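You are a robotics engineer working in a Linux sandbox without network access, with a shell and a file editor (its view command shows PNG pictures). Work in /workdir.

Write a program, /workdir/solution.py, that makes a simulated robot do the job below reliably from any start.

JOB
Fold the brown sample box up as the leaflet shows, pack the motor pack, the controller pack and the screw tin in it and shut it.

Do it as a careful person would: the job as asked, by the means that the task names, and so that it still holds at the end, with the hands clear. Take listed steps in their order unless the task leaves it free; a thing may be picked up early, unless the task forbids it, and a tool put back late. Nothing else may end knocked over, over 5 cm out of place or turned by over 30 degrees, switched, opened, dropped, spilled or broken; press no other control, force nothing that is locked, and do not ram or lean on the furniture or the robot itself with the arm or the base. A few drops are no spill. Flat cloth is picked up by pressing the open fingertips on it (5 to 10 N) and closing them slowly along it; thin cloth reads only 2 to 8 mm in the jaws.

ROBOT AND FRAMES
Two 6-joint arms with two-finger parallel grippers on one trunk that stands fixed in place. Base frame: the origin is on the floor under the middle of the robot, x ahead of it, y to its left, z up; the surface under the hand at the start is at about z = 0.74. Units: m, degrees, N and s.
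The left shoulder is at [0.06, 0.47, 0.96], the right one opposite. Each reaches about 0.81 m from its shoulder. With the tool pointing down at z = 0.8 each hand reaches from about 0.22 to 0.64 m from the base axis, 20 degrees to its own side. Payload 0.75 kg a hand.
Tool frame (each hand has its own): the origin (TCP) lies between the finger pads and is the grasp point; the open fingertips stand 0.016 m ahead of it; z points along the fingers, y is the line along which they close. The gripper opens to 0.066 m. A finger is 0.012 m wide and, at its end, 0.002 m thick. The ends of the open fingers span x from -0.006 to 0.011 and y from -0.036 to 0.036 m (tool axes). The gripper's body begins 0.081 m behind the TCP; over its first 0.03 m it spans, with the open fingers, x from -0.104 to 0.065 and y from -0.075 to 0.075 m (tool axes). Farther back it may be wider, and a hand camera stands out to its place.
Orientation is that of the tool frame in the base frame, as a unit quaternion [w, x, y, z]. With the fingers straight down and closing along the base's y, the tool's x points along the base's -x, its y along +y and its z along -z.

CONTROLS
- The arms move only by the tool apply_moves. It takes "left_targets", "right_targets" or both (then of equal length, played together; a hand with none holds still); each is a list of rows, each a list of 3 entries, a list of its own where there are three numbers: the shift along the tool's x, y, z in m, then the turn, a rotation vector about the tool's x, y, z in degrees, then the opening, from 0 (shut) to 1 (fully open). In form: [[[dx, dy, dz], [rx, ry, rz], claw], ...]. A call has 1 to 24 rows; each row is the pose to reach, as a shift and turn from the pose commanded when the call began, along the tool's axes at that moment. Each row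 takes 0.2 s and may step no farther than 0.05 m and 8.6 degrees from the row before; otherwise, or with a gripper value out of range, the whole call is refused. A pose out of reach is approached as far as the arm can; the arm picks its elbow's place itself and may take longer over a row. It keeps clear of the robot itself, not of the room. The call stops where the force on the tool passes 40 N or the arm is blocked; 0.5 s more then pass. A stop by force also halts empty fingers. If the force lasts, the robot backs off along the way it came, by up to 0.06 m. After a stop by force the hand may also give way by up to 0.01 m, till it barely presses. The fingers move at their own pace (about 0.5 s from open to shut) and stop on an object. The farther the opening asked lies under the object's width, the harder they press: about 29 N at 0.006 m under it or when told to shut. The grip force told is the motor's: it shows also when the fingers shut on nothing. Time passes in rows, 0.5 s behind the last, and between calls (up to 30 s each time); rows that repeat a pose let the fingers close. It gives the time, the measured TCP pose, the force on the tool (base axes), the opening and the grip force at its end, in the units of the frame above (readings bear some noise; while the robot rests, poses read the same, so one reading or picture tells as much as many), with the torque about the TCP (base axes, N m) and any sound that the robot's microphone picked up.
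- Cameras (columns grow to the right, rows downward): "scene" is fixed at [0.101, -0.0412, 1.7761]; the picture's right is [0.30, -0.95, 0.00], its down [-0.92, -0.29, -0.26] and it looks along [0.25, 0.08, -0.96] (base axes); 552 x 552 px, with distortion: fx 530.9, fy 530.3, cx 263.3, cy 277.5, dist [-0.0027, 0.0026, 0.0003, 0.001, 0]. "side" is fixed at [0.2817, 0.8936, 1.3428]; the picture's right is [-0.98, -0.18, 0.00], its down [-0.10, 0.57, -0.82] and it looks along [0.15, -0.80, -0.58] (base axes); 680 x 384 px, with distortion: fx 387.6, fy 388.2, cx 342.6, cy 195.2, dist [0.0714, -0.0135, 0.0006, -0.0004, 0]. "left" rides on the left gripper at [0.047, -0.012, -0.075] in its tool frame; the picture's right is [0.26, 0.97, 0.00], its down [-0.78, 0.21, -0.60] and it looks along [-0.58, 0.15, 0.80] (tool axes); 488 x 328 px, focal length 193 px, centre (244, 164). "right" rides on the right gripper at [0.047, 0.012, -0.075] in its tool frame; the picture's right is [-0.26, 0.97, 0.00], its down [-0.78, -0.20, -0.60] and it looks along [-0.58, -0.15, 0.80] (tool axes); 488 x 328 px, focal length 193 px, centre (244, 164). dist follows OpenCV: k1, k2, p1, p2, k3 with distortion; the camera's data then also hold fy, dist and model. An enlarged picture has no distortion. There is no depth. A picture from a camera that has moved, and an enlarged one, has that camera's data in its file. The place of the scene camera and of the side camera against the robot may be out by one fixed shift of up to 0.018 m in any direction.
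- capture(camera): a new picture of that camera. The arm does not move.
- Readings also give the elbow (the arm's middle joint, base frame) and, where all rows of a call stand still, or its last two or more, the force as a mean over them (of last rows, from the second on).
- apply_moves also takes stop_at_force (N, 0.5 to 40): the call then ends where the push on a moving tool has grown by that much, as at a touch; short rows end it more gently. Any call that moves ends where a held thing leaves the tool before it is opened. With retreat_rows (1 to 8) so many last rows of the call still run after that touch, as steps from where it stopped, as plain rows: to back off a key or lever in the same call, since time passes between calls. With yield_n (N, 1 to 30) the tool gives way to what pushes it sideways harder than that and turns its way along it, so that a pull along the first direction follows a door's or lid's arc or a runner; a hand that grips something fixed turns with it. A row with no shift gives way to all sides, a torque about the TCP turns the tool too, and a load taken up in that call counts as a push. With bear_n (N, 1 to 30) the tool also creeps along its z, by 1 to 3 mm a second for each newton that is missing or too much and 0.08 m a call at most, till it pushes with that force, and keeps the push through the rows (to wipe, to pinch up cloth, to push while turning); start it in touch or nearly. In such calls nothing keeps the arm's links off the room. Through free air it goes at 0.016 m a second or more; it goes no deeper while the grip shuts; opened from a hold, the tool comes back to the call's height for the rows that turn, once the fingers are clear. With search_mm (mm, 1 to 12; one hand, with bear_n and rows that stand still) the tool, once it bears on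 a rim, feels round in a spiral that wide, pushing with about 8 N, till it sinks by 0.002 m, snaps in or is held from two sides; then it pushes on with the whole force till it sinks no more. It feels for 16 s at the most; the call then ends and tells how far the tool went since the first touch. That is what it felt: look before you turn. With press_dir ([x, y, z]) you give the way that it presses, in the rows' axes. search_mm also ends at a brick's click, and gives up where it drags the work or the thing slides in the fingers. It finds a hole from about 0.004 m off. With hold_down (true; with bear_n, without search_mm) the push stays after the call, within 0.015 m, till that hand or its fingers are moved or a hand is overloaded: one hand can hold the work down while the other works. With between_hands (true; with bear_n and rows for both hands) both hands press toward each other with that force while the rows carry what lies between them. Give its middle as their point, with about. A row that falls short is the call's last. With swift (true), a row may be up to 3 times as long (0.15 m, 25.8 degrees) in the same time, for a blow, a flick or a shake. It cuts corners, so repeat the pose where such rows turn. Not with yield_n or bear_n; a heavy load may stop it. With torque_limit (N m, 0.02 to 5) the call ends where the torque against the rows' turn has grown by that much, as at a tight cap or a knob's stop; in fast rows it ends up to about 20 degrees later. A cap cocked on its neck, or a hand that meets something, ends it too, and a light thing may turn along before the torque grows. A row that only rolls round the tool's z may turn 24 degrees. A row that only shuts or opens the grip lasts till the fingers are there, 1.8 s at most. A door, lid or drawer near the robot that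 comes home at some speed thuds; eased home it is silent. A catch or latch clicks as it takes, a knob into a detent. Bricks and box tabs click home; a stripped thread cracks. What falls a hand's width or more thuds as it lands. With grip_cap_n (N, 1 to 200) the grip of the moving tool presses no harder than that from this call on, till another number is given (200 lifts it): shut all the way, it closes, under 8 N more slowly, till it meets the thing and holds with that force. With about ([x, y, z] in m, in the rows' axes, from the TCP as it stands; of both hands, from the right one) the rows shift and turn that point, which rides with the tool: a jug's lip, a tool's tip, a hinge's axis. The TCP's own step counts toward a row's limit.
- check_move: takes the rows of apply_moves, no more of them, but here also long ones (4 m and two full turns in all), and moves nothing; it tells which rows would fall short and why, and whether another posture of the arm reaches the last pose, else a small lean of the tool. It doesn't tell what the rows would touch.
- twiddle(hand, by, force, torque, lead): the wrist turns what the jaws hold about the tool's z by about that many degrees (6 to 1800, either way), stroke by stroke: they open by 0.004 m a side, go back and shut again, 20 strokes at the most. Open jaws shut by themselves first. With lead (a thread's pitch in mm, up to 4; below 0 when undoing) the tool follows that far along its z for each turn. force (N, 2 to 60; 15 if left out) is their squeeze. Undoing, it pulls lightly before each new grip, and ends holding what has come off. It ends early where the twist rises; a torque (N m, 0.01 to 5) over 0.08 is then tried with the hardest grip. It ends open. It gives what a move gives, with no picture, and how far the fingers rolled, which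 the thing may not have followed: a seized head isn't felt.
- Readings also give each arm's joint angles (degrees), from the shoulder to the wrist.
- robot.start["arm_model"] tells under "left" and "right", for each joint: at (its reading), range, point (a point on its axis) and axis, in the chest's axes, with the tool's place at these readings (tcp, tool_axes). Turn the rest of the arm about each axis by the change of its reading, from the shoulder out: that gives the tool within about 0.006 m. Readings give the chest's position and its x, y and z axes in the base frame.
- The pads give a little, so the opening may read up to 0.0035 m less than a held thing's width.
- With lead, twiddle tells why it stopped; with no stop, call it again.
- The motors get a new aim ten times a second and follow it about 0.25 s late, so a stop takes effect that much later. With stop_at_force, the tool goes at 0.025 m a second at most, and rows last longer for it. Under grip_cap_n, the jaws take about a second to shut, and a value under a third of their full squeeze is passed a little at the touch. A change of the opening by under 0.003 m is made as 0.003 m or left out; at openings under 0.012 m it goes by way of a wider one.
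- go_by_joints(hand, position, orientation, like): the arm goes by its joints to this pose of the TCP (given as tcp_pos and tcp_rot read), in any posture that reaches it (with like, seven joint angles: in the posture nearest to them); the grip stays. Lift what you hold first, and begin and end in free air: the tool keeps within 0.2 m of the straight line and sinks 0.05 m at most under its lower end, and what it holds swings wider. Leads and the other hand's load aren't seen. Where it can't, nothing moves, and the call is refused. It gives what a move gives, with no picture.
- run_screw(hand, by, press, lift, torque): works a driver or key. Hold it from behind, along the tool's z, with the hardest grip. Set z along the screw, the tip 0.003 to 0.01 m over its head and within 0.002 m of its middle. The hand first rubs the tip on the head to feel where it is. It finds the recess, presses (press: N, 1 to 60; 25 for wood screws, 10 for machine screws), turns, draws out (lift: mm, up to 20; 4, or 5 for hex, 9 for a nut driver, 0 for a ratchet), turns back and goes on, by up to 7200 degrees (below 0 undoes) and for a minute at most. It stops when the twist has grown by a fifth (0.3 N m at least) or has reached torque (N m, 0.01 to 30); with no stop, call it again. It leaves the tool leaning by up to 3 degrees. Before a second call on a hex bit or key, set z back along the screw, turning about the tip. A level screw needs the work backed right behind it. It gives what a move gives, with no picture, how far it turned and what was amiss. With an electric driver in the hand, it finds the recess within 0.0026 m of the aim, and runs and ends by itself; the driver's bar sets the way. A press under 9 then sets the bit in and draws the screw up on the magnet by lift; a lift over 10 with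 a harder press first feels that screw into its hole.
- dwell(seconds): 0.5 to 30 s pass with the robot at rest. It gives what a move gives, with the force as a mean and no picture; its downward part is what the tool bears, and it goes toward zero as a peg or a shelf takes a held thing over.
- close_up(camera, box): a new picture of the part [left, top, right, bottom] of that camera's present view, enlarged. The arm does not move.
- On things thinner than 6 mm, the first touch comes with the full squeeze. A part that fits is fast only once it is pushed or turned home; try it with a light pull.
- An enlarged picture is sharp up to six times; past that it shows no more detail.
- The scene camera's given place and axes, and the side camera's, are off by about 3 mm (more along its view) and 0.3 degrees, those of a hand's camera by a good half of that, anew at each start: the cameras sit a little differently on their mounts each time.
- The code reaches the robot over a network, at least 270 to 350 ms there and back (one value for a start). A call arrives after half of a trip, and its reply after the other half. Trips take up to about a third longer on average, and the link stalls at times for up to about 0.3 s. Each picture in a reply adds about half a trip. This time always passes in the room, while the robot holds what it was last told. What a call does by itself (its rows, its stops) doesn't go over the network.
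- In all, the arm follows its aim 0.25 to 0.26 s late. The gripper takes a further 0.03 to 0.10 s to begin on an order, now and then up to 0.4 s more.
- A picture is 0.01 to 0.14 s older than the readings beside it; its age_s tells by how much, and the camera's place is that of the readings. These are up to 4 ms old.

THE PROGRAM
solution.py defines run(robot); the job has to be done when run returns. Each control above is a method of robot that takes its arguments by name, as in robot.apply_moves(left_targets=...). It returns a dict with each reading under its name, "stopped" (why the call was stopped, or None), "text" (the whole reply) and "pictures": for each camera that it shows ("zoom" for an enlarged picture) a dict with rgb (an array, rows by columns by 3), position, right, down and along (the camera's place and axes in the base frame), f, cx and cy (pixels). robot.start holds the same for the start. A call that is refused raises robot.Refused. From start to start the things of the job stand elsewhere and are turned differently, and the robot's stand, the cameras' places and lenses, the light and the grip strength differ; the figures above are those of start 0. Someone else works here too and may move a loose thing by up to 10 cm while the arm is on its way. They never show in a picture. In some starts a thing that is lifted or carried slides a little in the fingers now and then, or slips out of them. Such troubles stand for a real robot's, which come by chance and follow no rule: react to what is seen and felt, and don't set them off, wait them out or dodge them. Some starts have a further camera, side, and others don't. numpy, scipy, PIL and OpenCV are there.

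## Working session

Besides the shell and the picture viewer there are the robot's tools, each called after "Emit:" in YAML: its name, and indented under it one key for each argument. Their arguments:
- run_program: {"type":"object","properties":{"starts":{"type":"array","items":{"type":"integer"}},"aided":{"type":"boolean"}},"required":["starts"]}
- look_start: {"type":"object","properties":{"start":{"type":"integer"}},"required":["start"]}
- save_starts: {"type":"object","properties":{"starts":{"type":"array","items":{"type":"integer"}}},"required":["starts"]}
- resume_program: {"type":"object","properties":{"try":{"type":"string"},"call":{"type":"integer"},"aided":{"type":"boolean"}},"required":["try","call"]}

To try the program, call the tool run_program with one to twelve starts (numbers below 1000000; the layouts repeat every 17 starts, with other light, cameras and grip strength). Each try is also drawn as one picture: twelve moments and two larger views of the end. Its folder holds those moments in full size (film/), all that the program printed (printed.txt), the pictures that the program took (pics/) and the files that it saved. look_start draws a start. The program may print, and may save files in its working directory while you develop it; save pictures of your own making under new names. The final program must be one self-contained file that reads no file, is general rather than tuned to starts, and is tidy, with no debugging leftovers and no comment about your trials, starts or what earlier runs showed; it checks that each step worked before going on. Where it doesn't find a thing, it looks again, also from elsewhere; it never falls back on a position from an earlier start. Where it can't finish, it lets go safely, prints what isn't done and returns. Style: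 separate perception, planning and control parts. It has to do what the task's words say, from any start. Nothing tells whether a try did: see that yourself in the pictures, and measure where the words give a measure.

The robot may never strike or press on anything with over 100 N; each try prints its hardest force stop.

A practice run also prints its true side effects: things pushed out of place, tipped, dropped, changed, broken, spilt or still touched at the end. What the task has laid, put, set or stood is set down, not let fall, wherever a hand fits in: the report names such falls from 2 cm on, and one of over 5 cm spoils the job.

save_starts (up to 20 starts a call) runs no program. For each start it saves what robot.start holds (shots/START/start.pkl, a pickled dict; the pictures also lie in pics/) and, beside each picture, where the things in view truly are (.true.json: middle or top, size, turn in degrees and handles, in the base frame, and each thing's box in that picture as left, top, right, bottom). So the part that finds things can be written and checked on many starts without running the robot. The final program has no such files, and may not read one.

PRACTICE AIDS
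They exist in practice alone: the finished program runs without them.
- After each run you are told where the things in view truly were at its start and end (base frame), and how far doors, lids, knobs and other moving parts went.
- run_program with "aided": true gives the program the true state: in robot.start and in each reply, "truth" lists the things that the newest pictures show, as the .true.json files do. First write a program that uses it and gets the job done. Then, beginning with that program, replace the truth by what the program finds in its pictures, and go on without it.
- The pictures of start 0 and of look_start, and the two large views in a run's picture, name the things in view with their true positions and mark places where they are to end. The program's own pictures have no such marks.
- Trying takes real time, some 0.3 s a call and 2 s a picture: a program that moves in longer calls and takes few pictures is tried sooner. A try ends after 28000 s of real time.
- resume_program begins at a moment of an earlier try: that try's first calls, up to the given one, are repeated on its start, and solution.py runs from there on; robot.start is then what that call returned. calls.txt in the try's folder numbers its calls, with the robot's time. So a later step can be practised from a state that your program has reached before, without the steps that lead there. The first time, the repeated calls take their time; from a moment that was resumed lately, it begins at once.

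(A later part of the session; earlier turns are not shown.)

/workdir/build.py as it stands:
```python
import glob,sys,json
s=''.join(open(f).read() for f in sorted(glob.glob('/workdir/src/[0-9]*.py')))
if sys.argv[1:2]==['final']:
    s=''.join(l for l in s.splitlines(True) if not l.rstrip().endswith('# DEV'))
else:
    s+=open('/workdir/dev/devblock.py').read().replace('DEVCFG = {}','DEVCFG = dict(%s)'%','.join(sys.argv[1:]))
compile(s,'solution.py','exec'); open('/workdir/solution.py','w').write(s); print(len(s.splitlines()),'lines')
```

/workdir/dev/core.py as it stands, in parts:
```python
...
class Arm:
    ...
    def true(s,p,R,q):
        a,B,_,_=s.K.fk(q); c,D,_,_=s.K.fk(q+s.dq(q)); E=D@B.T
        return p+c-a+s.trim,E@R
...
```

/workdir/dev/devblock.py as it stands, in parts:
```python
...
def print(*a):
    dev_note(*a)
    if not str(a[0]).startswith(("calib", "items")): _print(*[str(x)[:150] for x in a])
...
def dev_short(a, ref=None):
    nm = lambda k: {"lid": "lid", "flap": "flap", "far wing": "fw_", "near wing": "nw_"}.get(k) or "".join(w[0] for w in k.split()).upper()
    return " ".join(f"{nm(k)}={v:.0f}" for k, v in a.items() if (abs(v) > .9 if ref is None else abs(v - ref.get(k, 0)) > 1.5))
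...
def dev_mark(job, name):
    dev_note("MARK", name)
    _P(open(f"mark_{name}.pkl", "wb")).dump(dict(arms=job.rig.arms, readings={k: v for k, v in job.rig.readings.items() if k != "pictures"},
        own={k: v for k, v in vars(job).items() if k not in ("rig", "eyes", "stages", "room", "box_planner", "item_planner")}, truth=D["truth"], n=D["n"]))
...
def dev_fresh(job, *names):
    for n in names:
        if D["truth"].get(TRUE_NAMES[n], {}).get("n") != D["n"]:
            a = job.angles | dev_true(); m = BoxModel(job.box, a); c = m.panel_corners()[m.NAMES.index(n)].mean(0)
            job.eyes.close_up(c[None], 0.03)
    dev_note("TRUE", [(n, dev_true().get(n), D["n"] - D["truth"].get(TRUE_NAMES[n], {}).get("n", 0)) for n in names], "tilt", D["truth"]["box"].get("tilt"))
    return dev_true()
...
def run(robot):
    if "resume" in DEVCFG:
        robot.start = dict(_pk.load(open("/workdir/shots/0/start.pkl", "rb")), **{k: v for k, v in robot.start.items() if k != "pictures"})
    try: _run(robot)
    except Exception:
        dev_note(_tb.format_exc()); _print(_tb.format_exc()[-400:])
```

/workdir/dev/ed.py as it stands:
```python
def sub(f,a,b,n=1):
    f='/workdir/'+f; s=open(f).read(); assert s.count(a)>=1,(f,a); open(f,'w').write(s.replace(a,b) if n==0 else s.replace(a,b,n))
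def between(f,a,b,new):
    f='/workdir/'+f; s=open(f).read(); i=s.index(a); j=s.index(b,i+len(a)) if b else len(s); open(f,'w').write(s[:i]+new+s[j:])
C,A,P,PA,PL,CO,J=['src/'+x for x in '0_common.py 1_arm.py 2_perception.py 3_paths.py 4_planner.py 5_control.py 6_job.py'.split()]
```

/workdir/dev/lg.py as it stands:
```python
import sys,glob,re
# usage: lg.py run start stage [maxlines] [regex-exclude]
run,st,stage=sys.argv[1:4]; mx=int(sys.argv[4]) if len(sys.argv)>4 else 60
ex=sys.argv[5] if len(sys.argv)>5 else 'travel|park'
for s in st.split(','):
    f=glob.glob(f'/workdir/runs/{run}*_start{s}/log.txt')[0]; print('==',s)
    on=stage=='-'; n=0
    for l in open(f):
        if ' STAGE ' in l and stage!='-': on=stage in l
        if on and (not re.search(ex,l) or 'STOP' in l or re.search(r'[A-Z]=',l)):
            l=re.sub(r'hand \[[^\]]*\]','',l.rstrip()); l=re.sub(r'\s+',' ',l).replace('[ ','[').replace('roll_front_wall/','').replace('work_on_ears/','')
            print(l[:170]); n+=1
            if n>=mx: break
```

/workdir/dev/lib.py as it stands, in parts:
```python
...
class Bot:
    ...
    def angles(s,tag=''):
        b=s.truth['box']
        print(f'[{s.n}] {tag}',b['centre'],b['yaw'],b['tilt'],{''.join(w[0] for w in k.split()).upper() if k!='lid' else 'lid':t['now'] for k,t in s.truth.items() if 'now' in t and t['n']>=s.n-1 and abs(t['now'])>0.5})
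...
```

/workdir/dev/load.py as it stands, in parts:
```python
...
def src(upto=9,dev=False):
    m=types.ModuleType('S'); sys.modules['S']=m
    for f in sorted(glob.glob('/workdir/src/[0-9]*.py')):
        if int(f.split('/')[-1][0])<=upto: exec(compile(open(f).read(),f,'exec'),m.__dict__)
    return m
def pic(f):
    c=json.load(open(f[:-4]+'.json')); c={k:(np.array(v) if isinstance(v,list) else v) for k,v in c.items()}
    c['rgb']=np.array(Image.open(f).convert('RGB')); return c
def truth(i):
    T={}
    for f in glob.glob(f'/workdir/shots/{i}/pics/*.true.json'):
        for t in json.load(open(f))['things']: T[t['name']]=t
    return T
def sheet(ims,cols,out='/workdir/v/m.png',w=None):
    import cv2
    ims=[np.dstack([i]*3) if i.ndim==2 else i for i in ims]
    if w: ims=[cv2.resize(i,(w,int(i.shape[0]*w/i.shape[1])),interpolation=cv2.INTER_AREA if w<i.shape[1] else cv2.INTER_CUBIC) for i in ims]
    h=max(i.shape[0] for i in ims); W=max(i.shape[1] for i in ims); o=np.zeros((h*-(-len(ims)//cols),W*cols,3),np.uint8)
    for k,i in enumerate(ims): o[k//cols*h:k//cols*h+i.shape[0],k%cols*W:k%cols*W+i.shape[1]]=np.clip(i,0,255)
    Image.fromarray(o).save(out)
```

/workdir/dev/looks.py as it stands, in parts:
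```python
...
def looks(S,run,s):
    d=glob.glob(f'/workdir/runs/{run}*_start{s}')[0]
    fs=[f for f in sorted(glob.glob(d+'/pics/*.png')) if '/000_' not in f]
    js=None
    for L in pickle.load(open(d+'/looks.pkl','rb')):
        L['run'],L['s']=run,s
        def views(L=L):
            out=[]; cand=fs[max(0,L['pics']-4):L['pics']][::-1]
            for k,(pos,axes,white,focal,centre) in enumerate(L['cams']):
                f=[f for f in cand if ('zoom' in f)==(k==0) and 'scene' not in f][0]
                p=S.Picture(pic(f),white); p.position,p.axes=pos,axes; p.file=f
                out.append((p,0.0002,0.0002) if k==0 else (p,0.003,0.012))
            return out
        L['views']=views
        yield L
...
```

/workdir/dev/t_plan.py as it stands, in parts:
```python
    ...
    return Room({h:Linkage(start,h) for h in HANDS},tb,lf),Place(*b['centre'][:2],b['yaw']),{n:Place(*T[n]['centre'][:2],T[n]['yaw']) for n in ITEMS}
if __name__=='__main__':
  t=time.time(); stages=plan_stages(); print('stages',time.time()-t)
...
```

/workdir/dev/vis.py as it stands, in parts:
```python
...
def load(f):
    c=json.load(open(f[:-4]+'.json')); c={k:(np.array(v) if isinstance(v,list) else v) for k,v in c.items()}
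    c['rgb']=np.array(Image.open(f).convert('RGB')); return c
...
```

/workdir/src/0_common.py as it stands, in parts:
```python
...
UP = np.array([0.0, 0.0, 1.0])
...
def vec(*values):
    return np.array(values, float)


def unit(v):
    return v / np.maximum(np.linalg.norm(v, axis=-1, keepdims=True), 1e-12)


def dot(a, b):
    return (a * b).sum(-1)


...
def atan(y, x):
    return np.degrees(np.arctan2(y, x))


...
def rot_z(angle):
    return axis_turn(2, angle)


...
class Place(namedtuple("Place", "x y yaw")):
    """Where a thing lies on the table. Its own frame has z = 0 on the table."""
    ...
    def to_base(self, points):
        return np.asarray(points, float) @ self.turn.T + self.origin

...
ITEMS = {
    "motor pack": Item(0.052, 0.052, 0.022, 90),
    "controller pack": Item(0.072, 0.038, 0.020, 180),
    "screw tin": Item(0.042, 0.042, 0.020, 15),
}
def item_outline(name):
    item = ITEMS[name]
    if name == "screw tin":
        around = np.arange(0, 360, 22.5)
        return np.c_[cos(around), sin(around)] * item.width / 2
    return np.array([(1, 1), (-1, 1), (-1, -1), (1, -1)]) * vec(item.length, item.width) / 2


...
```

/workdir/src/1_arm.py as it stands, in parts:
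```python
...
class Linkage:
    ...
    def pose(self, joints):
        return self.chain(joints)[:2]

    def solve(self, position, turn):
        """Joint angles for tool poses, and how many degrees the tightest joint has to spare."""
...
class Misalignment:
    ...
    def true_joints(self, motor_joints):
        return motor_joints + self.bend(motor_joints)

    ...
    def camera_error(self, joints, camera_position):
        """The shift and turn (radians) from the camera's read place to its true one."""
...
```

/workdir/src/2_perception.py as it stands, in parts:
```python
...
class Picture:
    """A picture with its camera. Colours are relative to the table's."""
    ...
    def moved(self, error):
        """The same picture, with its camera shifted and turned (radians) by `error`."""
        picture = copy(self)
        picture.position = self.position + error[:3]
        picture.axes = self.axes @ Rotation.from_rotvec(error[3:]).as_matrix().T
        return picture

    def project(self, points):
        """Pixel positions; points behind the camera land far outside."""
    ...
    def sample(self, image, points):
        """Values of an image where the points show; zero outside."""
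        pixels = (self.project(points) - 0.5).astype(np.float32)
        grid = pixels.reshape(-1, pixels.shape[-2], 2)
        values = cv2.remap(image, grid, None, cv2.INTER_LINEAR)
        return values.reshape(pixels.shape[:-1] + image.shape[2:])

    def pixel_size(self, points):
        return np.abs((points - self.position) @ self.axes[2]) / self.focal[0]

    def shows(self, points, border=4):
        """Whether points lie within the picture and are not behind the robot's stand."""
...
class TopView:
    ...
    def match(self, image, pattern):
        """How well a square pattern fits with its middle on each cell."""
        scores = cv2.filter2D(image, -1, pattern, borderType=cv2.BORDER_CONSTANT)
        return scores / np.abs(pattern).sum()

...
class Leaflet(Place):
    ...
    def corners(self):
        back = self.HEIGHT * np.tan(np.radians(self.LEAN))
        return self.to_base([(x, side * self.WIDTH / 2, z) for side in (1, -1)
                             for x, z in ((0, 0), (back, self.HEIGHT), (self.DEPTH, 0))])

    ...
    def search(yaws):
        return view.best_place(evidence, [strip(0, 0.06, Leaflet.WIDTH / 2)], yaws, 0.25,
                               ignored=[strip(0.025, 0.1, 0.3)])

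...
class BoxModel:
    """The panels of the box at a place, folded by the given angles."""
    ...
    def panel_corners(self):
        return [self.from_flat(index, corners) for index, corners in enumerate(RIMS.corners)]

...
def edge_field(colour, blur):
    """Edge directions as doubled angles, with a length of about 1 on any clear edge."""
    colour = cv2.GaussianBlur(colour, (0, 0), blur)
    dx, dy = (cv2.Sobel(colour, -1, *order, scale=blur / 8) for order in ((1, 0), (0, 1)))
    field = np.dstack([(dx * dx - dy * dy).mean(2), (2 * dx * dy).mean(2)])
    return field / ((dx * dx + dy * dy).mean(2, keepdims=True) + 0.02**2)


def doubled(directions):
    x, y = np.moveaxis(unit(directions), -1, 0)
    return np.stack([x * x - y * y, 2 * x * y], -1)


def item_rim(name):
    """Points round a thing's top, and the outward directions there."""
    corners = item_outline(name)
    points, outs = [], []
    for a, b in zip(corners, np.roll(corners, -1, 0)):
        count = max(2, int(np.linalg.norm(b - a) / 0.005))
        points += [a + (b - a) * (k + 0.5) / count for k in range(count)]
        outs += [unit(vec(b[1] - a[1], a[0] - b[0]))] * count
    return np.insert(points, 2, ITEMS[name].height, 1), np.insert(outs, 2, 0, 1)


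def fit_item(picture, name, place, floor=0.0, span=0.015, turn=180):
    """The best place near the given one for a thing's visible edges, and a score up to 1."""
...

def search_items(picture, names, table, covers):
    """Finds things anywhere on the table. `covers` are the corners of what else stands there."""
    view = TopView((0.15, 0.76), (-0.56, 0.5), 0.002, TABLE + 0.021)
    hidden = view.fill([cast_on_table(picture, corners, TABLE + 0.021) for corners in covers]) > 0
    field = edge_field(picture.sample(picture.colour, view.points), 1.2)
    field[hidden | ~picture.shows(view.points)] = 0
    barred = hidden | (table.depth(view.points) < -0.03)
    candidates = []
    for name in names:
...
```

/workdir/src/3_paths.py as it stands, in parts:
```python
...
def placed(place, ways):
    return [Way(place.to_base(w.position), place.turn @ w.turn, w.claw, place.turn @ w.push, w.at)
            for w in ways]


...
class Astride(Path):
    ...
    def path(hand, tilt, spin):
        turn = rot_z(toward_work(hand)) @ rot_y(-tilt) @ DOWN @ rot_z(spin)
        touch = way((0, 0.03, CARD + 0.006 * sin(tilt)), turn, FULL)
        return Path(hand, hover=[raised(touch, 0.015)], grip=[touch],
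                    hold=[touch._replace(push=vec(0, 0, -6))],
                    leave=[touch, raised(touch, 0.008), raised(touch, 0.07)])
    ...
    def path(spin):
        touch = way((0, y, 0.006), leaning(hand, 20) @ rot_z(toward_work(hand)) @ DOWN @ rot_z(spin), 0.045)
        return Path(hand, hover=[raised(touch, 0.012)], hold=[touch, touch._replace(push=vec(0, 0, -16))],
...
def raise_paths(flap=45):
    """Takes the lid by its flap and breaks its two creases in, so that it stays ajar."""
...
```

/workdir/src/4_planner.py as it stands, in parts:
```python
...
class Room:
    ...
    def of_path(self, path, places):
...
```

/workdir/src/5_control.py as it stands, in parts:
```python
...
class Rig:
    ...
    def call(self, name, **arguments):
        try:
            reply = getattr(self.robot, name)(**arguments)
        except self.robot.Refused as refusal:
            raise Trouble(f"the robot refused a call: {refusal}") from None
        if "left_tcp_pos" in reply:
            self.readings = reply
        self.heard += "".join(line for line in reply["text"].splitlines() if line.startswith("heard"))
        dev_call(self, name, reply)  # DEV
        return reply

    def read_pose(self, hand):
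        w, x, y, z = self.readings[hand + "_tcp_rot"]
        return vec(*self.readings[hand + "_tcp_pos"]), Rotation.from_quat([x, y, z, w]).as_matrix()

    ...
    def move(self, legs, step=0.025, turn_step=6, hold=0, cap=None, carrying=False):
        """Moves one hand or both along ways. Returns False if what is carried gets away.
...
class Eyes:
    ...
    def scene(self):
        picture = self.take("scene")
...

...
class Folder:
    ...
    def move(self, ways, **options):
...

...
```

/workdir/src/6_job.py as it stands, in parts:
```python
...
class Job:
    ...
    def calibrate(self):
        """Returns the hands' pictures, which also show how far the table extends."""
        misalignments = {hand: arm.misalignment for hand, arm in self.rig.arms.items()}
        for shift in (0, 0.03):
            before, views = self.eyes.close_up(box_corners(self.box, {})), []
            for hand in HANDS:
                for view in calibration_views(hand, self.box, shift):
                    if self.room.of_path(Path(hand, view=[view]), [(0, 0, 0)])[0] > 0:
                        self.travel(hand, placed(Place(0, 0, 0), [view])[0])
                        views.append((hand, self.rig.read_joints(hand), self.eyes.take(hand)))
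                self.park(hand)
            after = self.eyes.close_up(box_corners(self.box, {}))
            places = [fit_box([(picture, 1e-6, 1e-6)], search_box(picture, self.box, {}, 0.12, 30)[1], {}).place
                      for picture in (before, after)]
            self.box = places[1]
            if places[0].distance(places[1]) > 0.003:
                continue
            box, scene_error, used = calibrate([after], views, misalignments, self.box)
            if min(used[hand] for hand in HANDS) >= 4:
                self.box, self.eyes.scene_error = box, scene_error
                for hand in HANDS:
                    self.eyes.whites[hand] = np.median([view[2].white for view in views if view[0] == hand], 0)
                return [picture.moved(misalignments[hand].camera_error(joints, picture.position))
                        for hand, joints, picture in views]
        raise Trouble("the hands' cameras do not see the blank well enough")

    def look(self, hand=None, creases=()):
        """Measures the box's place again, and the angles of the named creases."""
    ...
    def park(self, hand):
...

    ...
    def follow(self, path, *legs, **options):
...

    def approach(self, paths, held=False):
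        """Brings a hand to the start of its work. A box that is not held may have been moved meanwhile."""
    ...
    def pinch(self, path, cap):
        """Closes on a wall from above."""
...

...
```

```bash
cd /workdir && cat > dev/exp.py <<'E'
def lid1(job):
    st=job.stages[-1]; job.angles.update({"back wall":0,"lid":0}); print("angles",dev_short(job.angles))
    holder=job.approach(st.paths["hold"]); job.pinch(holder,18); job.follow(holder,"hold")
    ps=raise_paths(job.angles["flap"]); print("rooms",[int(job.room.of_path(p,[job.box])[0]) for p in ps])
    lifter=job.approach(ps); print("chosen",ps.index(lifter)); job.pinch(lifter,14)
    sw=lifter.legs["swing"]
    for a,b in ((0,5),(5,11),(11,15),(15,19),(19,22),(22,99)):
        job.rig.move({"left":placed(job.box,sw[a:b])},step=0.015,turn_step=5); dev_fresh(job,"back wall","lid","flap")
    job.follow(lifter,"leave",step=0.015); job.follow(holder,"leave"); job.park("left")
    job.angles.update({"back wall":18,"lid":19}); dev_fresh(job,"back wall","lid","flap")
    job.look("right",["back wall","lid"]); job.look("right",["flap"]); dev_mark(job,"raised")
E
python3 build.py 'resume=(57,10)' 'exp="lid1"'
```

```text
2606 lines
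```

Emit:
resume_program:
  try: "057_start0"
  call: 475
  aided: true

```text
start 0: the program ran to its end; ended at 1002 s after 7 calls; force stops 3, the hardest at 41 N; side effects: none; picture: runs/061_start0/film.png
truly, at the start (base frame, m): brown sample box middle [0.382, 0.159, 0.741], turned 25.0 degrees; motor pack middle [0.466, -0.169, 0.751], turned -46.0 degrees; brown sample box inside top [0.381, 0.16, 0.743], turned 25.0 degrees; controller pack middle [0.306, -0.26, 0.75], turned -6.0 degrees; screw tin middle [0.634, -0.077, 0.75], turned 50.0 degrees; brown sample box left front ear middle [0.32, 0.017, 0.741], turned to -0.0 degrees (shut 90.0, open 0.0); brown sample box left side middle [0.276, 0.11, 0.741], turned to 0.0 degrees (shut 90.0, open 0.0); brown sample box front wall middle [0.424, 0.067, 0.741], turned to -0.0 degrees (shut 90.0, open 0.0); brown sample box wall top middle [0.436, 0.041, 0.741], turned to -0.0 degrees (shut 90.0, open 0.0); brown sample box inner wall middle [0.448, 0.016, 0.741], turned to -0.0 degrees (shut 90.0, open 0.0); brown sample box left back ear middle [0.234, 0.201, 0.741], turned to 0.0 degrees (shut 90.0, open 0.0); brown sample box back wall middle [0.339, 0.25, 0.741], turned to -0.0 degrees (shut 90.0, open 0.0); brown sample box right front ear middle [0.53, 0.114, 0.741], turned to -0.0 degrees (shut 90.0, open 0.0); brown sample box right side middle [0.487, 0.207, 0.741], turned to 0.0 degrees (shut 90.0, open 0.0); brown sample box right back ear middle [0.445, 0.299, 0.741], turned to 0.0 degrees (shut 90.0, open 0.0); brown sample box left lid wing middle [0.202, 0.296, 0.741], turned to 0.0 degrees (shut 90.0, open 0.0)
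truly, at the end (base frame, m): brown sample box middle [0.439, -0.045, 0.742], turned 0.0 degrees; motor pack middle [0.566, -0.214, 0.751], turned -44.0 degrees; brown sample box inside top [0.439, -0.043, 0.743], turned 0.0 degrees; controller pack middle [0.484, -0.317, 0.75], turned -4.0 degrees; screw tin middle [0.634, -0.077, 0.75], turned 50.0 degrees; brown sample box front wall middle [0.44, -0.146, 0.742], turned to -0.0 degrees (shut 90.0, open 0.0); brown sample box left side middle [0.341, -0.046, 0.765], turned to 74.3 degrees (shut 90.0, open 0.0); brown sample box wall top middle [0.44, -0.174, 0.742], turned to 1.1 degrees (shut 90.0, open 0.0); brown sample box left front ear middle [0.337, -0.148, 0.764], turned to -9.6 degrees (shut 90.0, open 0.0); brown sample box inner wall middle [0.44, -0.201, 0.743], turned to 1.1 degrees (shut 90.0, open 0.0); brown sample box right side middle [0.539, -0.044, 0.764], turned to 68.7 degrees (shut 90.0, open 0.0); brown sample box right front ear middle [0.54, -0.147, 0.764], turned to -0.2 degrees (shut 90.0, open 0.0); brown sample box right back ear middle [0.514, 0.036, 0.774], turned to 76.0 degrees (shut 90.0, open 0.0); brown sample box back wall middle [0.438, 0.056, 0.742], turned to 0.0 degrees (shut 90.0, open 0.0); brown sample box left back ear middle [0.342, 0.055, 0.766], turned to 4.5 degrees (shut 90.0, open 0.0); brown sample box lid middle [0.437, 0.152, 0.741], turned to 0.0 degrees (shut 90.0, open 0.0)
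truly, parts that move: brown sample box left front ear turns from 90 (shut) to 0 (open) degrees: -0 at the start, -26.4 to -0 on the way, -9.6 at the end; brown sample box left side turns from 90 (shut) to 0 (open) degrees: 0 at the start, 0 to 146 on the way, 74.3 at the end; brown sample box front wall turns from 90 (shut) to 0 (open) degrees: -0 at the start, -0 to 2.2 on the way, -0 at the end; brown sample box wall top turns from 90 (shut) to 0 (open) degrees: -0 at the start, -0 to 6.5 on the way, 1.1 at the end; brown sample box inner wall turns from 90 (shut) to 0 (open) degrees: -0 at the start, -0 to 4.9 on the way, 1.1 at the end; brown sample box left back ear turns from 90 (shut) to 0 (open) degrees: 0 at the start, -26.4 to 95 on the way, 4.5 at the end; brown sample box back wall turns from 90 (shut) to 0 (open) degrees: -0 at the start, -11.4 to -0 on the way, 0 at the end; brown sample box right front ear turns from 90 (shut) to 0 (open) degrees: -0 at the start, -7.7 to -0 on the way, -0.2 at the end
angles FW=90 WT=80 IW=99 flap=48 FS=92 FFE=90 FBE=92 fw_=96 NS=90 NFE=90 NBE=92 nw_=96
); job.done = 99
                                                         ~~~~~~~~~~~~~~~~~~~~~~~~^^^^^
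  File "<string>", line 3, in lid1
  File "solution.py", line 2189, in approach
    self.look(path.hand)
    ~~~~~~~~~^^^^^^^^^^^
  File "solution.py", line 2106, in look
    raise Trouble("the box is not to be seen as it should be")
<run_path>.Trouble: the box is not to be seen as it should be
```

```bash
cd /workdir && python3 dev/lg.py 061 0 - 80 'travel|park|withdraw|stand' | cut -c1-150
```

```text
== 0
475 angles FW=90 WT=80 IW=99 flap=48 FS=92 FFE=90 FBE=92 fw_=96 NS=90 NFE=90 NBE=92 nw_=96
476 travel/travel r lag [-58 -367 215] F [0 0 -1] op 29.6/0 flap=48 FS=92 FBE=92 fw_=96 NS=90 NFE=-10 NBE=92 nw_=96
478 travel/travel r lag [0 -1 -6] F [-2 -3 0] op 29.6/0 FS=69 FBE=76 NS=74 NBE=4
482 LOOK [0.444 -0.039 1.009] vs true [4.6 6.5] 1.0 tilt 0 70/360 []
482 Traceback (most recent call last):
 File "solution.py", line 2604, in run
 try: _run(robot)
 ~~~~^^^^^^^
 File "solution.py", line 2502, in run
 job = dev_start(job, robot) # DEV
 File "solution.py", line 2589, in dev_start
 exec(open("/workdir/dev/exp.py").read(), globals()); globals()[DEVCFG["exp"]](job); job.done = 99
 ~~~~~~~~~~~~~~~~~~~~~~~~^^^^^
 File "<string>", line 3, in lid1
 File "solution.py", line 2189, in approach
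 self.look(path.hand)
 ~~~~~~~~~^^^^^^^^^^^
 File "solution.py", line 2106, in look
 raise Trouble("the box is not to be seen as it should be")
<run_path>.Trouble: the box is not to be seen as it should be
```

```bash
cd /workdir && grep -hE "reach|laid" runs/057_*/log.txt | grep -v pose | awk '{k=$2" "$3; s=($4=="pack"||$4=="tin")?$5:$4; printf "%s %.2f\n",k,s}' | sort | awk '{a[$1" "$2]=a[$1" "$2]" "$3} END{for(k in a)print k,a[k]}'; grep -hE "reach screw" runs/057_start9/log.txt | head -8;  python3 - <<'E'
import sys; sys.path.insert(0,'/workdir/dev')
from load import *
import cv2
ims=[pic('runs/057_start9/pics/064_right.png')['rgb']]
for s in (0,9):
    T=json.load(open(f'shots/{s}/pics/000_scene.true.json'))['things']; im=pic(f'shots/{s}/pics/000_scene.png')['rgb']; row=[]
    for t in T:
        if t['name'] in('motor pack','controller pack','screw tin'):
            b=[v for k,v in t.items() if 'box' in k][0]; x,y=int((b[0]+b[2])/2),int((b[1]+b[3])/2); row.append(cv2.resize(im[y-27:y+27,x-27:x+27],(162,162),interpolation=cv2.INTER_CUBIC))
    ims.append(np.hstack(row))
sheet([ims[0],np.vstack([cv2.resize(i,(486,162)) for i in ims[1:]])],2)
E
```

```text
laid screw  0.45 0.45 0.46 0.46 0.51 0.54 0.59 0.66 0.67 0.86 0.87 0.91 0.94
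laid controller  0.77 0.78 0.79 0.79 0.80 0.83 0.84 0.87 0.87 0.88 0.89 0.90
reach screw  0.31 0.37 0.37 0.38 0.38 0.38 0.38 0.39 0.39 0.39 0.39 0.39 0.39 0.40 0.40 0.40 0.40 0.40 0.40 0.40 0.41 0.41 0.41 0.42 0.42 0.43 0.43 0.44 0.44 0.45 0.45 0.46 0.46 0.46 0.51 0.51 0.51 0.55 0.57 0.58 0.59 0.65 0.72 0.86 0.93
reach controller  0.76 0.82 0.83 0.83 0.85 0.85 0.85 0.87 0.88 0.88 0.88 0.89
reach motor  0.84 0.85 0.87 0.87 0.88 0.88 0.89 0.89 0.90 0.91 0.91 0.92 0.94
laid motor  0.79 0.84 0.84 0.86 0.87 0.88 0.88 0.88 0.89 0.90 0.91 0.93 0.94
49 reach screw tin 0.4176 [ 0.0005 -0.0075  0.    ]
55 reach screw tin 0.4014 [-0.0005 -0.009   0.    ]
61 reach screw tin 0.4118 [ 0.0015 -0.009   0.    ]
67 reach screw tin 0.4014 [ 0.     -0.0085  0.    ]
73 reach screw tin 0.3916 [ 0.0005 -0.008   0.    ]
79 reach screw tin 0.3926 [ 0.     -0.0085  0.    ]
85 reach screw tin 0.3839 [-0.0005 -0.009   0.    ]
91 reach screw tin 0.4043 [-0.0005 -0.009   0.    ]
```

View /workdir/v/m.png

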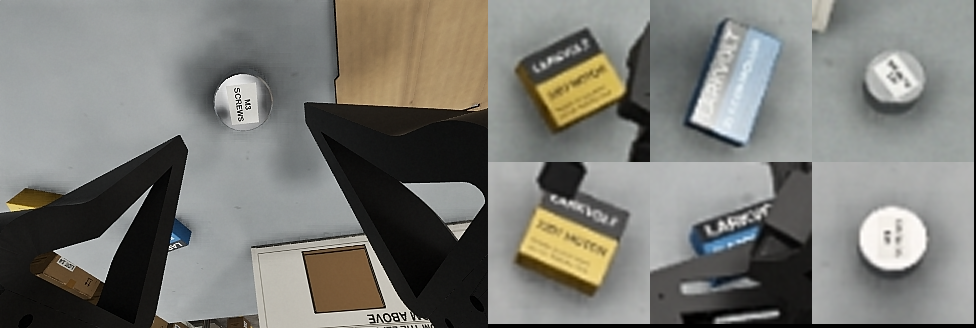

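```bash
cd /workdir && cat > dev/t_items.py <<'E'
import sys,re; sys.path.insert(0,'/workdir/dev')
from load import *
def ck(S,run,s,k=0):
    import builtins; builtins._DEVG=S.__dict__
    return pickle.load(open(glob.glob(f'/workdir/runs/{run}*_start{s}/check{k}.pkl')[0],'rb'))
def hand_pics(S,run,s,word):
    """hand pictures taken for log lines 'reach'/'laid', with true camera place"""
    d=glob.glob(f'/workdir/runs/{run}*_start{s}')[0]; K=ck(S,run,s)
    calls=[l.split()[-1] for l in open(d+'/calls.txt')]; fs=[f for f in sorted(glob.glob(d+'/pics/*.png')) if '/000_' not in f]
    for l in open(d+'/log.txt'):
        m=re.match(r'(\d+) (reach|laid) (\w+ \w+) ([\d.]+)',l)
        if m and re.search(word,m.group(3)):
            n=int(m.group(1)); f=fs[sum(c in('capture','close_up') for c in calls[:n])-1]; hand='left' if 'left' in f else 'right'
            data=pic(f); p=S.Picture(data,K['whites'][hand]); arm=K['arms'][hand]
            c0=pickle.load(open('/workdir/shots/0/start.pkl','rb')); w,x,y,z=c0[hand+'_tcp_rot']; R0=S.Rotation.from_quat([x,y,z,w]).as_matrix(); q=S.Picture(c0['pictures'][hand],np.ones(3))
            R=p.axes.T@q.axes@R0; t=p.position-R@(R0.T@(q.position-c0[hand+'_tcp_pos']))
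            j=arm.linkage.solve(t,R)[0]; p=p.moved(arm.misalignment.camera_error(j,p.position)); p.file=f; p.tcp=arm.linkage.pose(arm.misalignment.true_joints(j))
            yield n,m.group(2),m.group(3),float(m.group(4)),p,K
if __name__=='__main__':
    import cv2
    S=src(5); ims=[]
    for s in (9,0,1,2,4,11):
        for n,w,name,sc,p,K in hand_pics(S,'057',s,'tin'):
            if sc>.6 or w!='reach': continue
            tcp,R=p.tcp; c=tcp+R@S.TIP; pl=S.Place(c[0],c[1],0); score,fit=S.fit_item(p,name,pl,span=.02)
            mid=p.project(fit.to_base((0,0,.01))); z=2.6; M=np.array([[z,0,150-z*mid[0]],[0,z,150-z*mid[1]]])
            im=cv2.warpAffine(np.clip(p.colour*150,0,255).astype(np.uint8),M,(300,300),flags=cv2.INTER_CUBIC)
            rim=S.item_rim(name)[0]
            for col,pts in (((255,0,0),rim),((0,255,0),rim*(1,1,0))):
                for q in (p.project(fit.to_base(pts))-.5)@M[:,:2].T+M[:,2]: cv2.circle(im,(int(q[0]),int(q[1])),1,col,-1)
            print(s,n,sc,round(score,2),(np.subtract(fit,pl)*1000).round()); ims.append(im); break
    sheet(ims,6)
E
python3 dev/t_items.py;  python3 - <<'E'
import json
for t in json.load(open('/workdir/shots/0/pics/000_scene.true.json'))['things'][1:5]: print({k:v for k,v in t.items() if k in('name','size','centre')})
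E
```

```text
9 49 0.4176 0.41 [-1. -8.  0.]
1 50 0.5835 0.58 [-4. -1.  0.]
4 60 0.4463 0.44 [-0. -4.  0.]
11 50 0.43 0.43 [ 2. -2.  0.]
{'name': 'motor pack', 'centre': [0.466, -0.169, 0.751], 'size': [0.052, 0.052, 0.022]}
{'name': 'brown sample box inside', 'size': [0.156, 0.116]}
{'name': 'controller pack', 'centre': [0.306, -0.26, 0.75], 'size': [0.072, 0.038, 0.02]}
{'name': 'screw tin', 'centre': [0.634, -0.077, 0.75], 'size': [0.042, 0.042, 0.02]}
```

View /workdir/v/m.png

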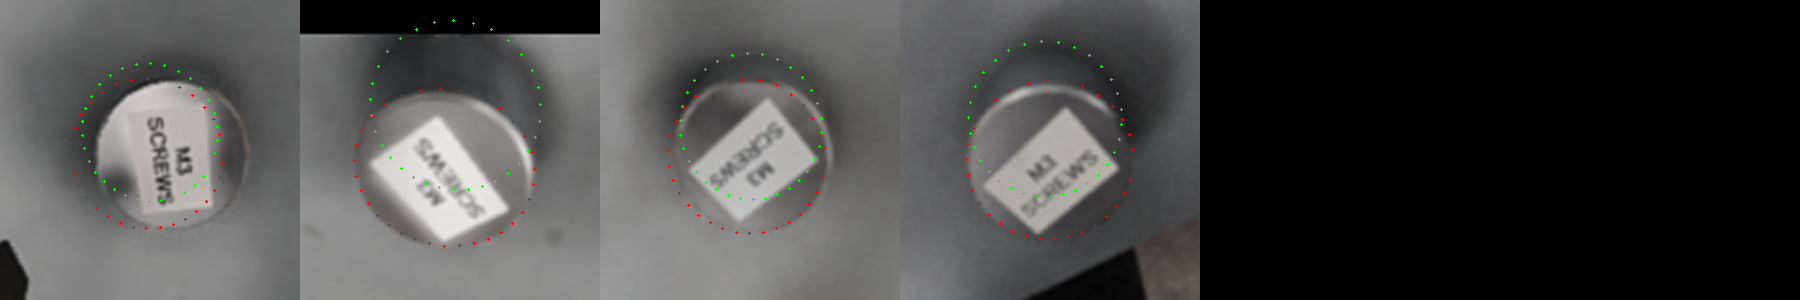

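```bash
cd /workdir && python3 - <<'E'
import sys; sys.path.insert(0,'dev')
from ed import *
between(P,'def item_rim(name):','def search_items','''def rim_points(corners, height):
    """Points along a level polygon, and the outward directions there."""
    points, outs = [], []
    for a, b in zip(corners, np.roll(corners, -1, 0)):
        count = max(2, int(np.linalg.norm(b - a) / 0.005))
        points += [a + (b - a) * (k + 0.5) / count for k in range(count)]
        outs += [unit(vec(b[1] - a[1], a[0] - b[0]))] * count
    return np.insert(points, 2, height, 1), np.insert(outs, 2, 0, 1)


def item_rim(name):
    return rim_points(item_outline(name), ITEMS[name].height)


def fit_edges(picture, rim, outs, place, floor, span, turn, solid=True):
    """The best place near the given one for a rim, with the foot of a solid below it, and a score up to 1."""
    sharp = edge_field(picture.colour, 0.8)
    for step, turn_step in ((0.002, 7.5), (0.001, 2.5), (0.0005, 1)):
        field = cv2.GaussianBlur(sharp, (0, 0), max(0.3, 0.4 * step / picture.pixel_size(place.origin)))
        offsets = np.arange(-span, span + 1e-6, step)
        shifts = np.array([(x, y, floor) for x in offsets for y in offsets])
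        best = (-1, place)
        for yaw in place.yaw + turn_step * np.arange(-(turn // turn_step), turn // turn_step + 1):
            top, out = Place(place.x, place.y, yaw).to_base(rim), outs @ rot_z(yaw).T
            facing = solid & (dot(out, picture.position - top) > 0)
            points = np.vstack([top, top[facing] - rim[0, 2] * UP])
            along = np.cross(UP, np.vstack([out, out[facing]]))
            wanted = -doubled(picture.project(points + 0.001 * along) - picture.project(points))
            shown = picture.shows(points)
            agreement = dot(picture.sample(field, points + shifts[:, None]), wanted)
            scores = agreement[:, shown].sum(1) / max(shown.sum(), 0.75 * len(points))
            if scores.max() > best[0]:
                best = (scores.max(), Place(*(shifts[scores.argmax(), :2] + place[:2]), yaw))
        place, span, turn = best[1], step, min(turn, turn_step)
    return best


def colour_likeness(picture, name, place, floor):
    """From 0 to 1: the motor pack is mostly yellow, the controller pack blue and the tin neither."""
    top = np.vstack([item_rim(name)[0] * (size, size, 1) for size in (0.25, 0.5, 0.75)])
    red, green, blue = picture.sample(picture.colour, place.to_base(top) + floor * UP).T
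    total = red + green + blue + 0.1
    yellow, bluish = (2 * green - red - blue > 0.08 * total).mean(), (blue - red > 0.06 * total).mean()
    pale = ((np.abs(blue - red) < 0.08 * total) & (total > 2.4)).mean()
    return min(1, {"motor pack": yellow / 0.3, "controller pack": bluish / 0.25, "screw tin": pale / 0.2}[name])


TIN_LABEL = np.array([(1, 1), (-1, 1), (-1, -1), (1, -1)]) * vec(0.0145, 0.0095)


def fit_item(picture, name, place, floor=0.0, span=0.015, turn=180):
    """The best place for a thing near the given one, and a score up to 1."""
    turn = min(turn, ITEMS[name].period / 2) * (name != "screw tin")
    score, seen = fit_edges(picture, *item_rim(name), place, floor, span, turn)
    if name == "screw tin":
        # Bare metal can look just like the table; the label then shows where the tin is.
        label = rim_points(TIN_LABEL, ITEMS[name].height)
        by_label, labelled = fit_edges(picture, *label, place, floor, span, 90, solid=False)
        by_rim = fit_edges(picture, *item_rim(name), labelled, floor, 0.001, 0)[0]
        if 0.7 * by_label + 0.4 * by_rim > score:
            score, seen = 0.7 * by_label + 0.4 * by_rim, labelled._replace(yaw=place.yaw)
    return score * (0.5 + 0.5 * colour_likeness(picture, name, seen, floor)), seen


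''')
E
cat > dev/t_it2.py <<'E'
import sys,re,time; sys.path.insert(0,'/workdir/dev')
from t_items import *
S=src(5); out={}; t=time.time(); data=[]
for s in (0,1,2,3,4,5,6,7,9,10,11):
    k=0
    for n,w,name,sc,p,K in hand_pics(S,'057',s,''):
        k+=name=='screw tin'
        if name=='screw tin' and k>4: continue
        tcp,R=p.tcp; c=tcp+R@S.TIP; tilt=R[:2,2]/-R[2,2]; pl=S.Place(c[0],c[1],S.atan(R[1,1],R[0,1])+90); fl=0.003*(n>400 and w=='laid')
        score,fit=S.fit_item(p,name,pl,fl,span=.02,turn=15); out.setdefault(name,[]).append((round(score,2),round(S.colour_likeness(p,name,fit,fl),1)))
        if name=='screw tin': data.append((p,fit,fl))
for k,v in out.items(): print(k,' '.join(f'{a:.2f}'+('' if b==1 else f'({b})') for a,b in sorted(v)))
print(time.time()-t)
for a in (13.5,14.5,15.5):
    print(a,[round(float(np.mean([S.fit_edges(p,*S.rim_points(np.array([(1,1),(-1,1),(-1,-1),(1,-1)])*[a/1000,b/1000],.02),f,fl,.002,90,False)[0] for p,f,fl in data])),2) for b in (8.5,9.5,10.5)])
E
python3 dev/t_it2.py; cat dev/t_survey.py
```

```text
controller pack 0.68(0.7) 0.76 0.77 0.78 0.79 0.80 0.81 0.82 0.82 0.83 0.84 0.84 0.85 0.85 0.87 0.87 0.87 0.87 0.87 0.88 0.88 0.88 0.89 0.90
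motor pack 0.78 0.84 0.84 0.84 0.85 0.86 0.87 0.87 0.87 0.87 0.88 0.88 0.88 0.89 0.89 0.89 0.89 0.90 0.90 0.90 0.91 0.91 0.91 0.93 0.93 0.94
screw tin 0.59 0.61 0.61 0.62 0.64 0.65 0.67 0.68 0.68 0.68 0.69 0.70 0.71 0.74 0.76 0.83 0.83 0.84 0.84 0.84 0.85 0.86 0.91 0.91 0.91 0.92 0.93
4.298525333404541
13.5 [0.76, 0.71, 0.74]
14.5 [0.75, 0.73, 0.76]
15.5 [0.62, 0.62, 0.67]
import sys,time; sys.path.insert(0,'/workdir/dev')
from load import *
S=src(2); globals().update({k:v for k,v in S.__dict__.items() if not k.startswith('__')})
import core
for i in [int(a) for a in sys.argv[1:]] or (1,3,4,5,6,8,10,11,12,13,14,16):
    d=f'runs/055_start{i}'; t0=time.time(); T=truth(i); st=pickle.load(open(d+'/state.pkl','rb')); mem=pickle.loads(st[max(st)])[1]
    start=pickle.load(open(f'shots/{i}/start.pkl','rb'))
    sc=Picture(pic(d+'/pics/003_scene.png')); z=Picture(pic(d+'/pics/004_zoom.png'),sc.white); z2=Picture(pic(d+'/pics/005_zoom.png'),sc.white)
    s,p=search_box(sc,Place(.4,.15,0),{},.3,60); t1=time.time()
    L={h:Linkage(start,h) for h in HANDS}; M={h:Misalignment(L[h]) for h in HANDS}
    hv=[(h,np.degrees(q)*L[h].signs,Picture(pic(f))) for (h,n,q,c),f in zip(mem['views'],[f for f in sorted(glob.glob(d+'/pics/*t.png')) if '000_' not in f])]
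    b,err,used=calibrate([z],hv,M,p); t2=time.time()
    F=mem['F0']; print(i,'search',round(float(s),2),'blank err mm',(np.array(b[:2])-F.o[:2]).round(4)*1000,round(b.yaw-F.yaw,2),'scene',err.round(4),used)
    sc=sc.moved(err); z2=z2.moved(err); lf=find_leaflet(sc); tb=TableTop([sc]); t3=time.time()
    tl=[t for n,t in T.items() if 'leaf' in n]
    print('  leaflet',np.array(lf),[(np.array(t['centre'][:2])-.075*np.array([cos(t['yaw']+90),sin(t['yaw']+90)]),t['yaw']+90) for t in tl],'depth',tb.depth(vec(.4,-.3)).round(3))
    for P in (sc,):
        f=search_items(P,ITEMS,tb,BoxModel(b,{}).panel_corners()+[lf.corners()])
        print('  ',[(n[:3],round(float(s),2),((np.array(p[:2])-T[n]['centre'][:2])*1000).round(1),round(wrap(p.yaw-T[n]['yaw'],ITEMS[n].period),1)) for n,(s,p) in f.items()])
    print('  time',np.diff([t0,t1,t2,t3,time.time()]).round(1))
    im=np.ascontiguousarray(pic(d+'/pics/003_scene.png')['rgb']); c=lf.corners()
    for a,e in((0,3),(0,1),(3,4),(1,4)): cv2.line(im,*[tuple(map(int,sc.project(c[[k]])[0])) for k in(a,e)],(255,0,0),1)
    for n,(s,p) in f.items(): cv2.polylines(im,[sc.project(p.to_base(np.insert(item_outline(n),2,.02,1))).astype(np.int32)],True,(0,255,0))
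    g=TopView((.1,.9),(-.7,.8),.002).points.reshape(-1,3); uv=sc.project(g[np.abs(tb.depth(g))<.001]).astype(int); uv=uv[((uv>=0)&(uv<552)).all(1)]; im[uv[:,1],uv[:,0]]=(0,0,255)
    ims=globals().setdefault('ims',[]); ims.append(im)
sheet(ims,4,w=480)
```

```bash
cd /workdir && sed -i 's/vec(0.0145, 0.0095)/vec(0.014, 0.01)/' src/2_perception.py && cat > dev/t_it3.py <<'E'
import sys,re,time; sys.path.insert(0,'/workdir/dev')
from t_items import *
S=src(5); S.print=lambda *a: cand.append(a[1])
for s in (0,1,2,3,4,5,6,7,9,10,11):
    K=ck(S,'057',s); d=f'/workdir/runs/057_start{s}'; T=truth(s); f=sorted(glob.glob(d+'/pics/*scene.png'))[2]; cand=[]
    p=S.Picture(pic(f),K['whites']['scene']).moved(K['err']); t=time.time()
    r=S.search_items(p,S.ITEMS,K['table'],S.BoxModel(K['own']['box'],{}).panel_corners()+[K['leaflet'].corners()])
    best=[round(float(v[0]),2) for v in r.values()]
    print(s,[(n[:3],round(float(sc),2),int(np.hypot(*(np.array(pl[:2])-T[n]['centre'][:2]))*1000)) for n,(sc,pl) in r.items()],'false',sorted([c for c in cand[0] if c[1] not in best],key=lambda c:-c[1])[:2],round(time.time()-t,1))
E
python3 dev/t_it3.py
```

```text
0 [('scr', 0.83, 4), ('mot', 0.78, 4), ('con', 0.43, 3)] false [('scr', 0.56), ('scr', 0.31)] 1.3
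1 [('scr', 0.85, 1), ('con', 0.74, 2), ('mot', 0.42, 1)] false [('scr', 0.55), ('scr', 0.34)] 1.2
2 [('scr', 0.86, 7), ('mot', 0.8, 5), ('con', 0.8, 6)] false [('scr', 0.45), ('scr', 0.3)] 1.2
3 [('scr', 0.84, 4), ('mot', 0.77, 4), ('con', 0.76, 5)] false [('mot', 0.64), ('scr', 0.29)] 1.2
4 [('scr', 0.86, 6), ('mot', 0.86, 8), ('con', 0.43, 7)] false [('mot', 0.54), ('scr', 0.5)] 1.3
5 [('scr', 0.82, 5), ('mot', 0.8, 6), ('con', 0.74, 7)] false [('mot', 0.61), ('con', 0.56)] 1.3
6 [('scr', 0.88, 2), ('mot', 0.84, 3), ('con', 0.79, 2)] false [('mot', 0.64), ('scr', 0.5)] 1.3
7 [('scr', 0.87, 5), ('con', 0.8, 5), ('mot', 0.79, 5)] false [('con', 0.55), ('scr', 0.3)] 1.3
9 [('scr', 0.84, 2), ('con', 0.83, 6), ('mot', 0.81, 5)] false [('mot', 0.67), ('con', 0.57)] 1.3
10 [('scr', 0.8, 7), ('con', 0.75, 10), ('mot', 0.69, 10)] false [('mot', 0.66), ('scr', 0.45)] 1.3
11 [('mot', 0.82, 2), ('scr', 0.81, 2), ('con', 0.77, 2)] false [('mot', 0.67), ('mot', 0.54)] 1.3
```

```bash
cd /workdir && python3 - <<'E'
import sys; sys.path.insert(0,'/workdir/dev')
from t_items import *
import cv2
S=src(5); ims=[]
for s,n in ((0,'controller pack'),(1,'motor pack'),(4,'controller pack')):
    K=ck(S,'057',s); d=f'/workdir/runs/057_start{s}'; f=sorted(glob.glob(d+'/pics/*scene.png'))[2]; p=S.Picture(pic(f),K['whites']['scene']).moved(K['err'])
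    pl=K['own']['items'][n]; x,y=p.project(pl.to_base((0,0,.02))).astype(int); ims.append(cv2.resize(pic(f)['rgb'][y-30:y+30,x-30:x+30],(240,240),interpolation=cv2.INTER_CUBIC))
    c=p.sample(p.colour,pl.to_base(S.item_rim(n)[0]*(.5,.5,1))); print(c[::5].round(2).tolist())
sheet(ims,3)
E
```

```text
[[1.409999966621399, 1.3700000047683716, 1.3700000047683716], [1.440000057220459, 1.399999976158142, 1.399999976158142], [1.4700000286102295, 1.4299999475479126, 1.440000057220459], [1.3799999952316284, 1.3600000143051147, 1.3700000047683716], [1.309999942779541, 1.350000023841858, 1.440000057220459], [1.2699999809265137, 1.3200000524520874, 1.409999966621399], [1.2300000190734863, 1.2899999618530273, 1.3899999856948853], [1.2400000095367432, 1.309999942779541, 1.409999966621399], [1.2599999904632568, 1.2300000190734863, 1.25]]
[[1.5199999809265137, 1.5299999713897705, 1.5499999523162842], [1.5199999809265137, 1.5399999618530273, 1.5499999523162842], [1.5199999809265137, 1.5299999713897705, 1.5499999523162842], [1.5099999904632568, 1.5199999809265137, 1.4600000381469727], [1.350000023841858, 1.350000023841858, 1.340000033378601], [1.350000023841858, 1.340000033378601, 1.340000033378601], [1.3200000524520874, 1.2999999523162842, 1.2999999523162842], [1.5199999809265137, 1.5199999809265137, 1.440000057220459]]
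[[1.0399999618530273, 1.1200000047683716, 1.2200000286102295], [1.0700000524520874, 1.149999976158142, 1.2400000095367432], [1.090000033378601, 1.159999966621399, 1.2400000095367432], [1.190000057220459, 1.2400000095367432, 1.2999999523162842], [1.2400000095367432, 1.2599999904632568, 1.2799999713897705], [1.2400000095367432, 1.2599999904632568, 1.2899999618530273], [1.2300000190734863, 1.25, 1.2699999809265137], [1.1699999570846558, 1.159999966621399, 1.1799999475479126], [1.1299999952316284, 1.2000000476837158, 1.2799999713897705]]
```

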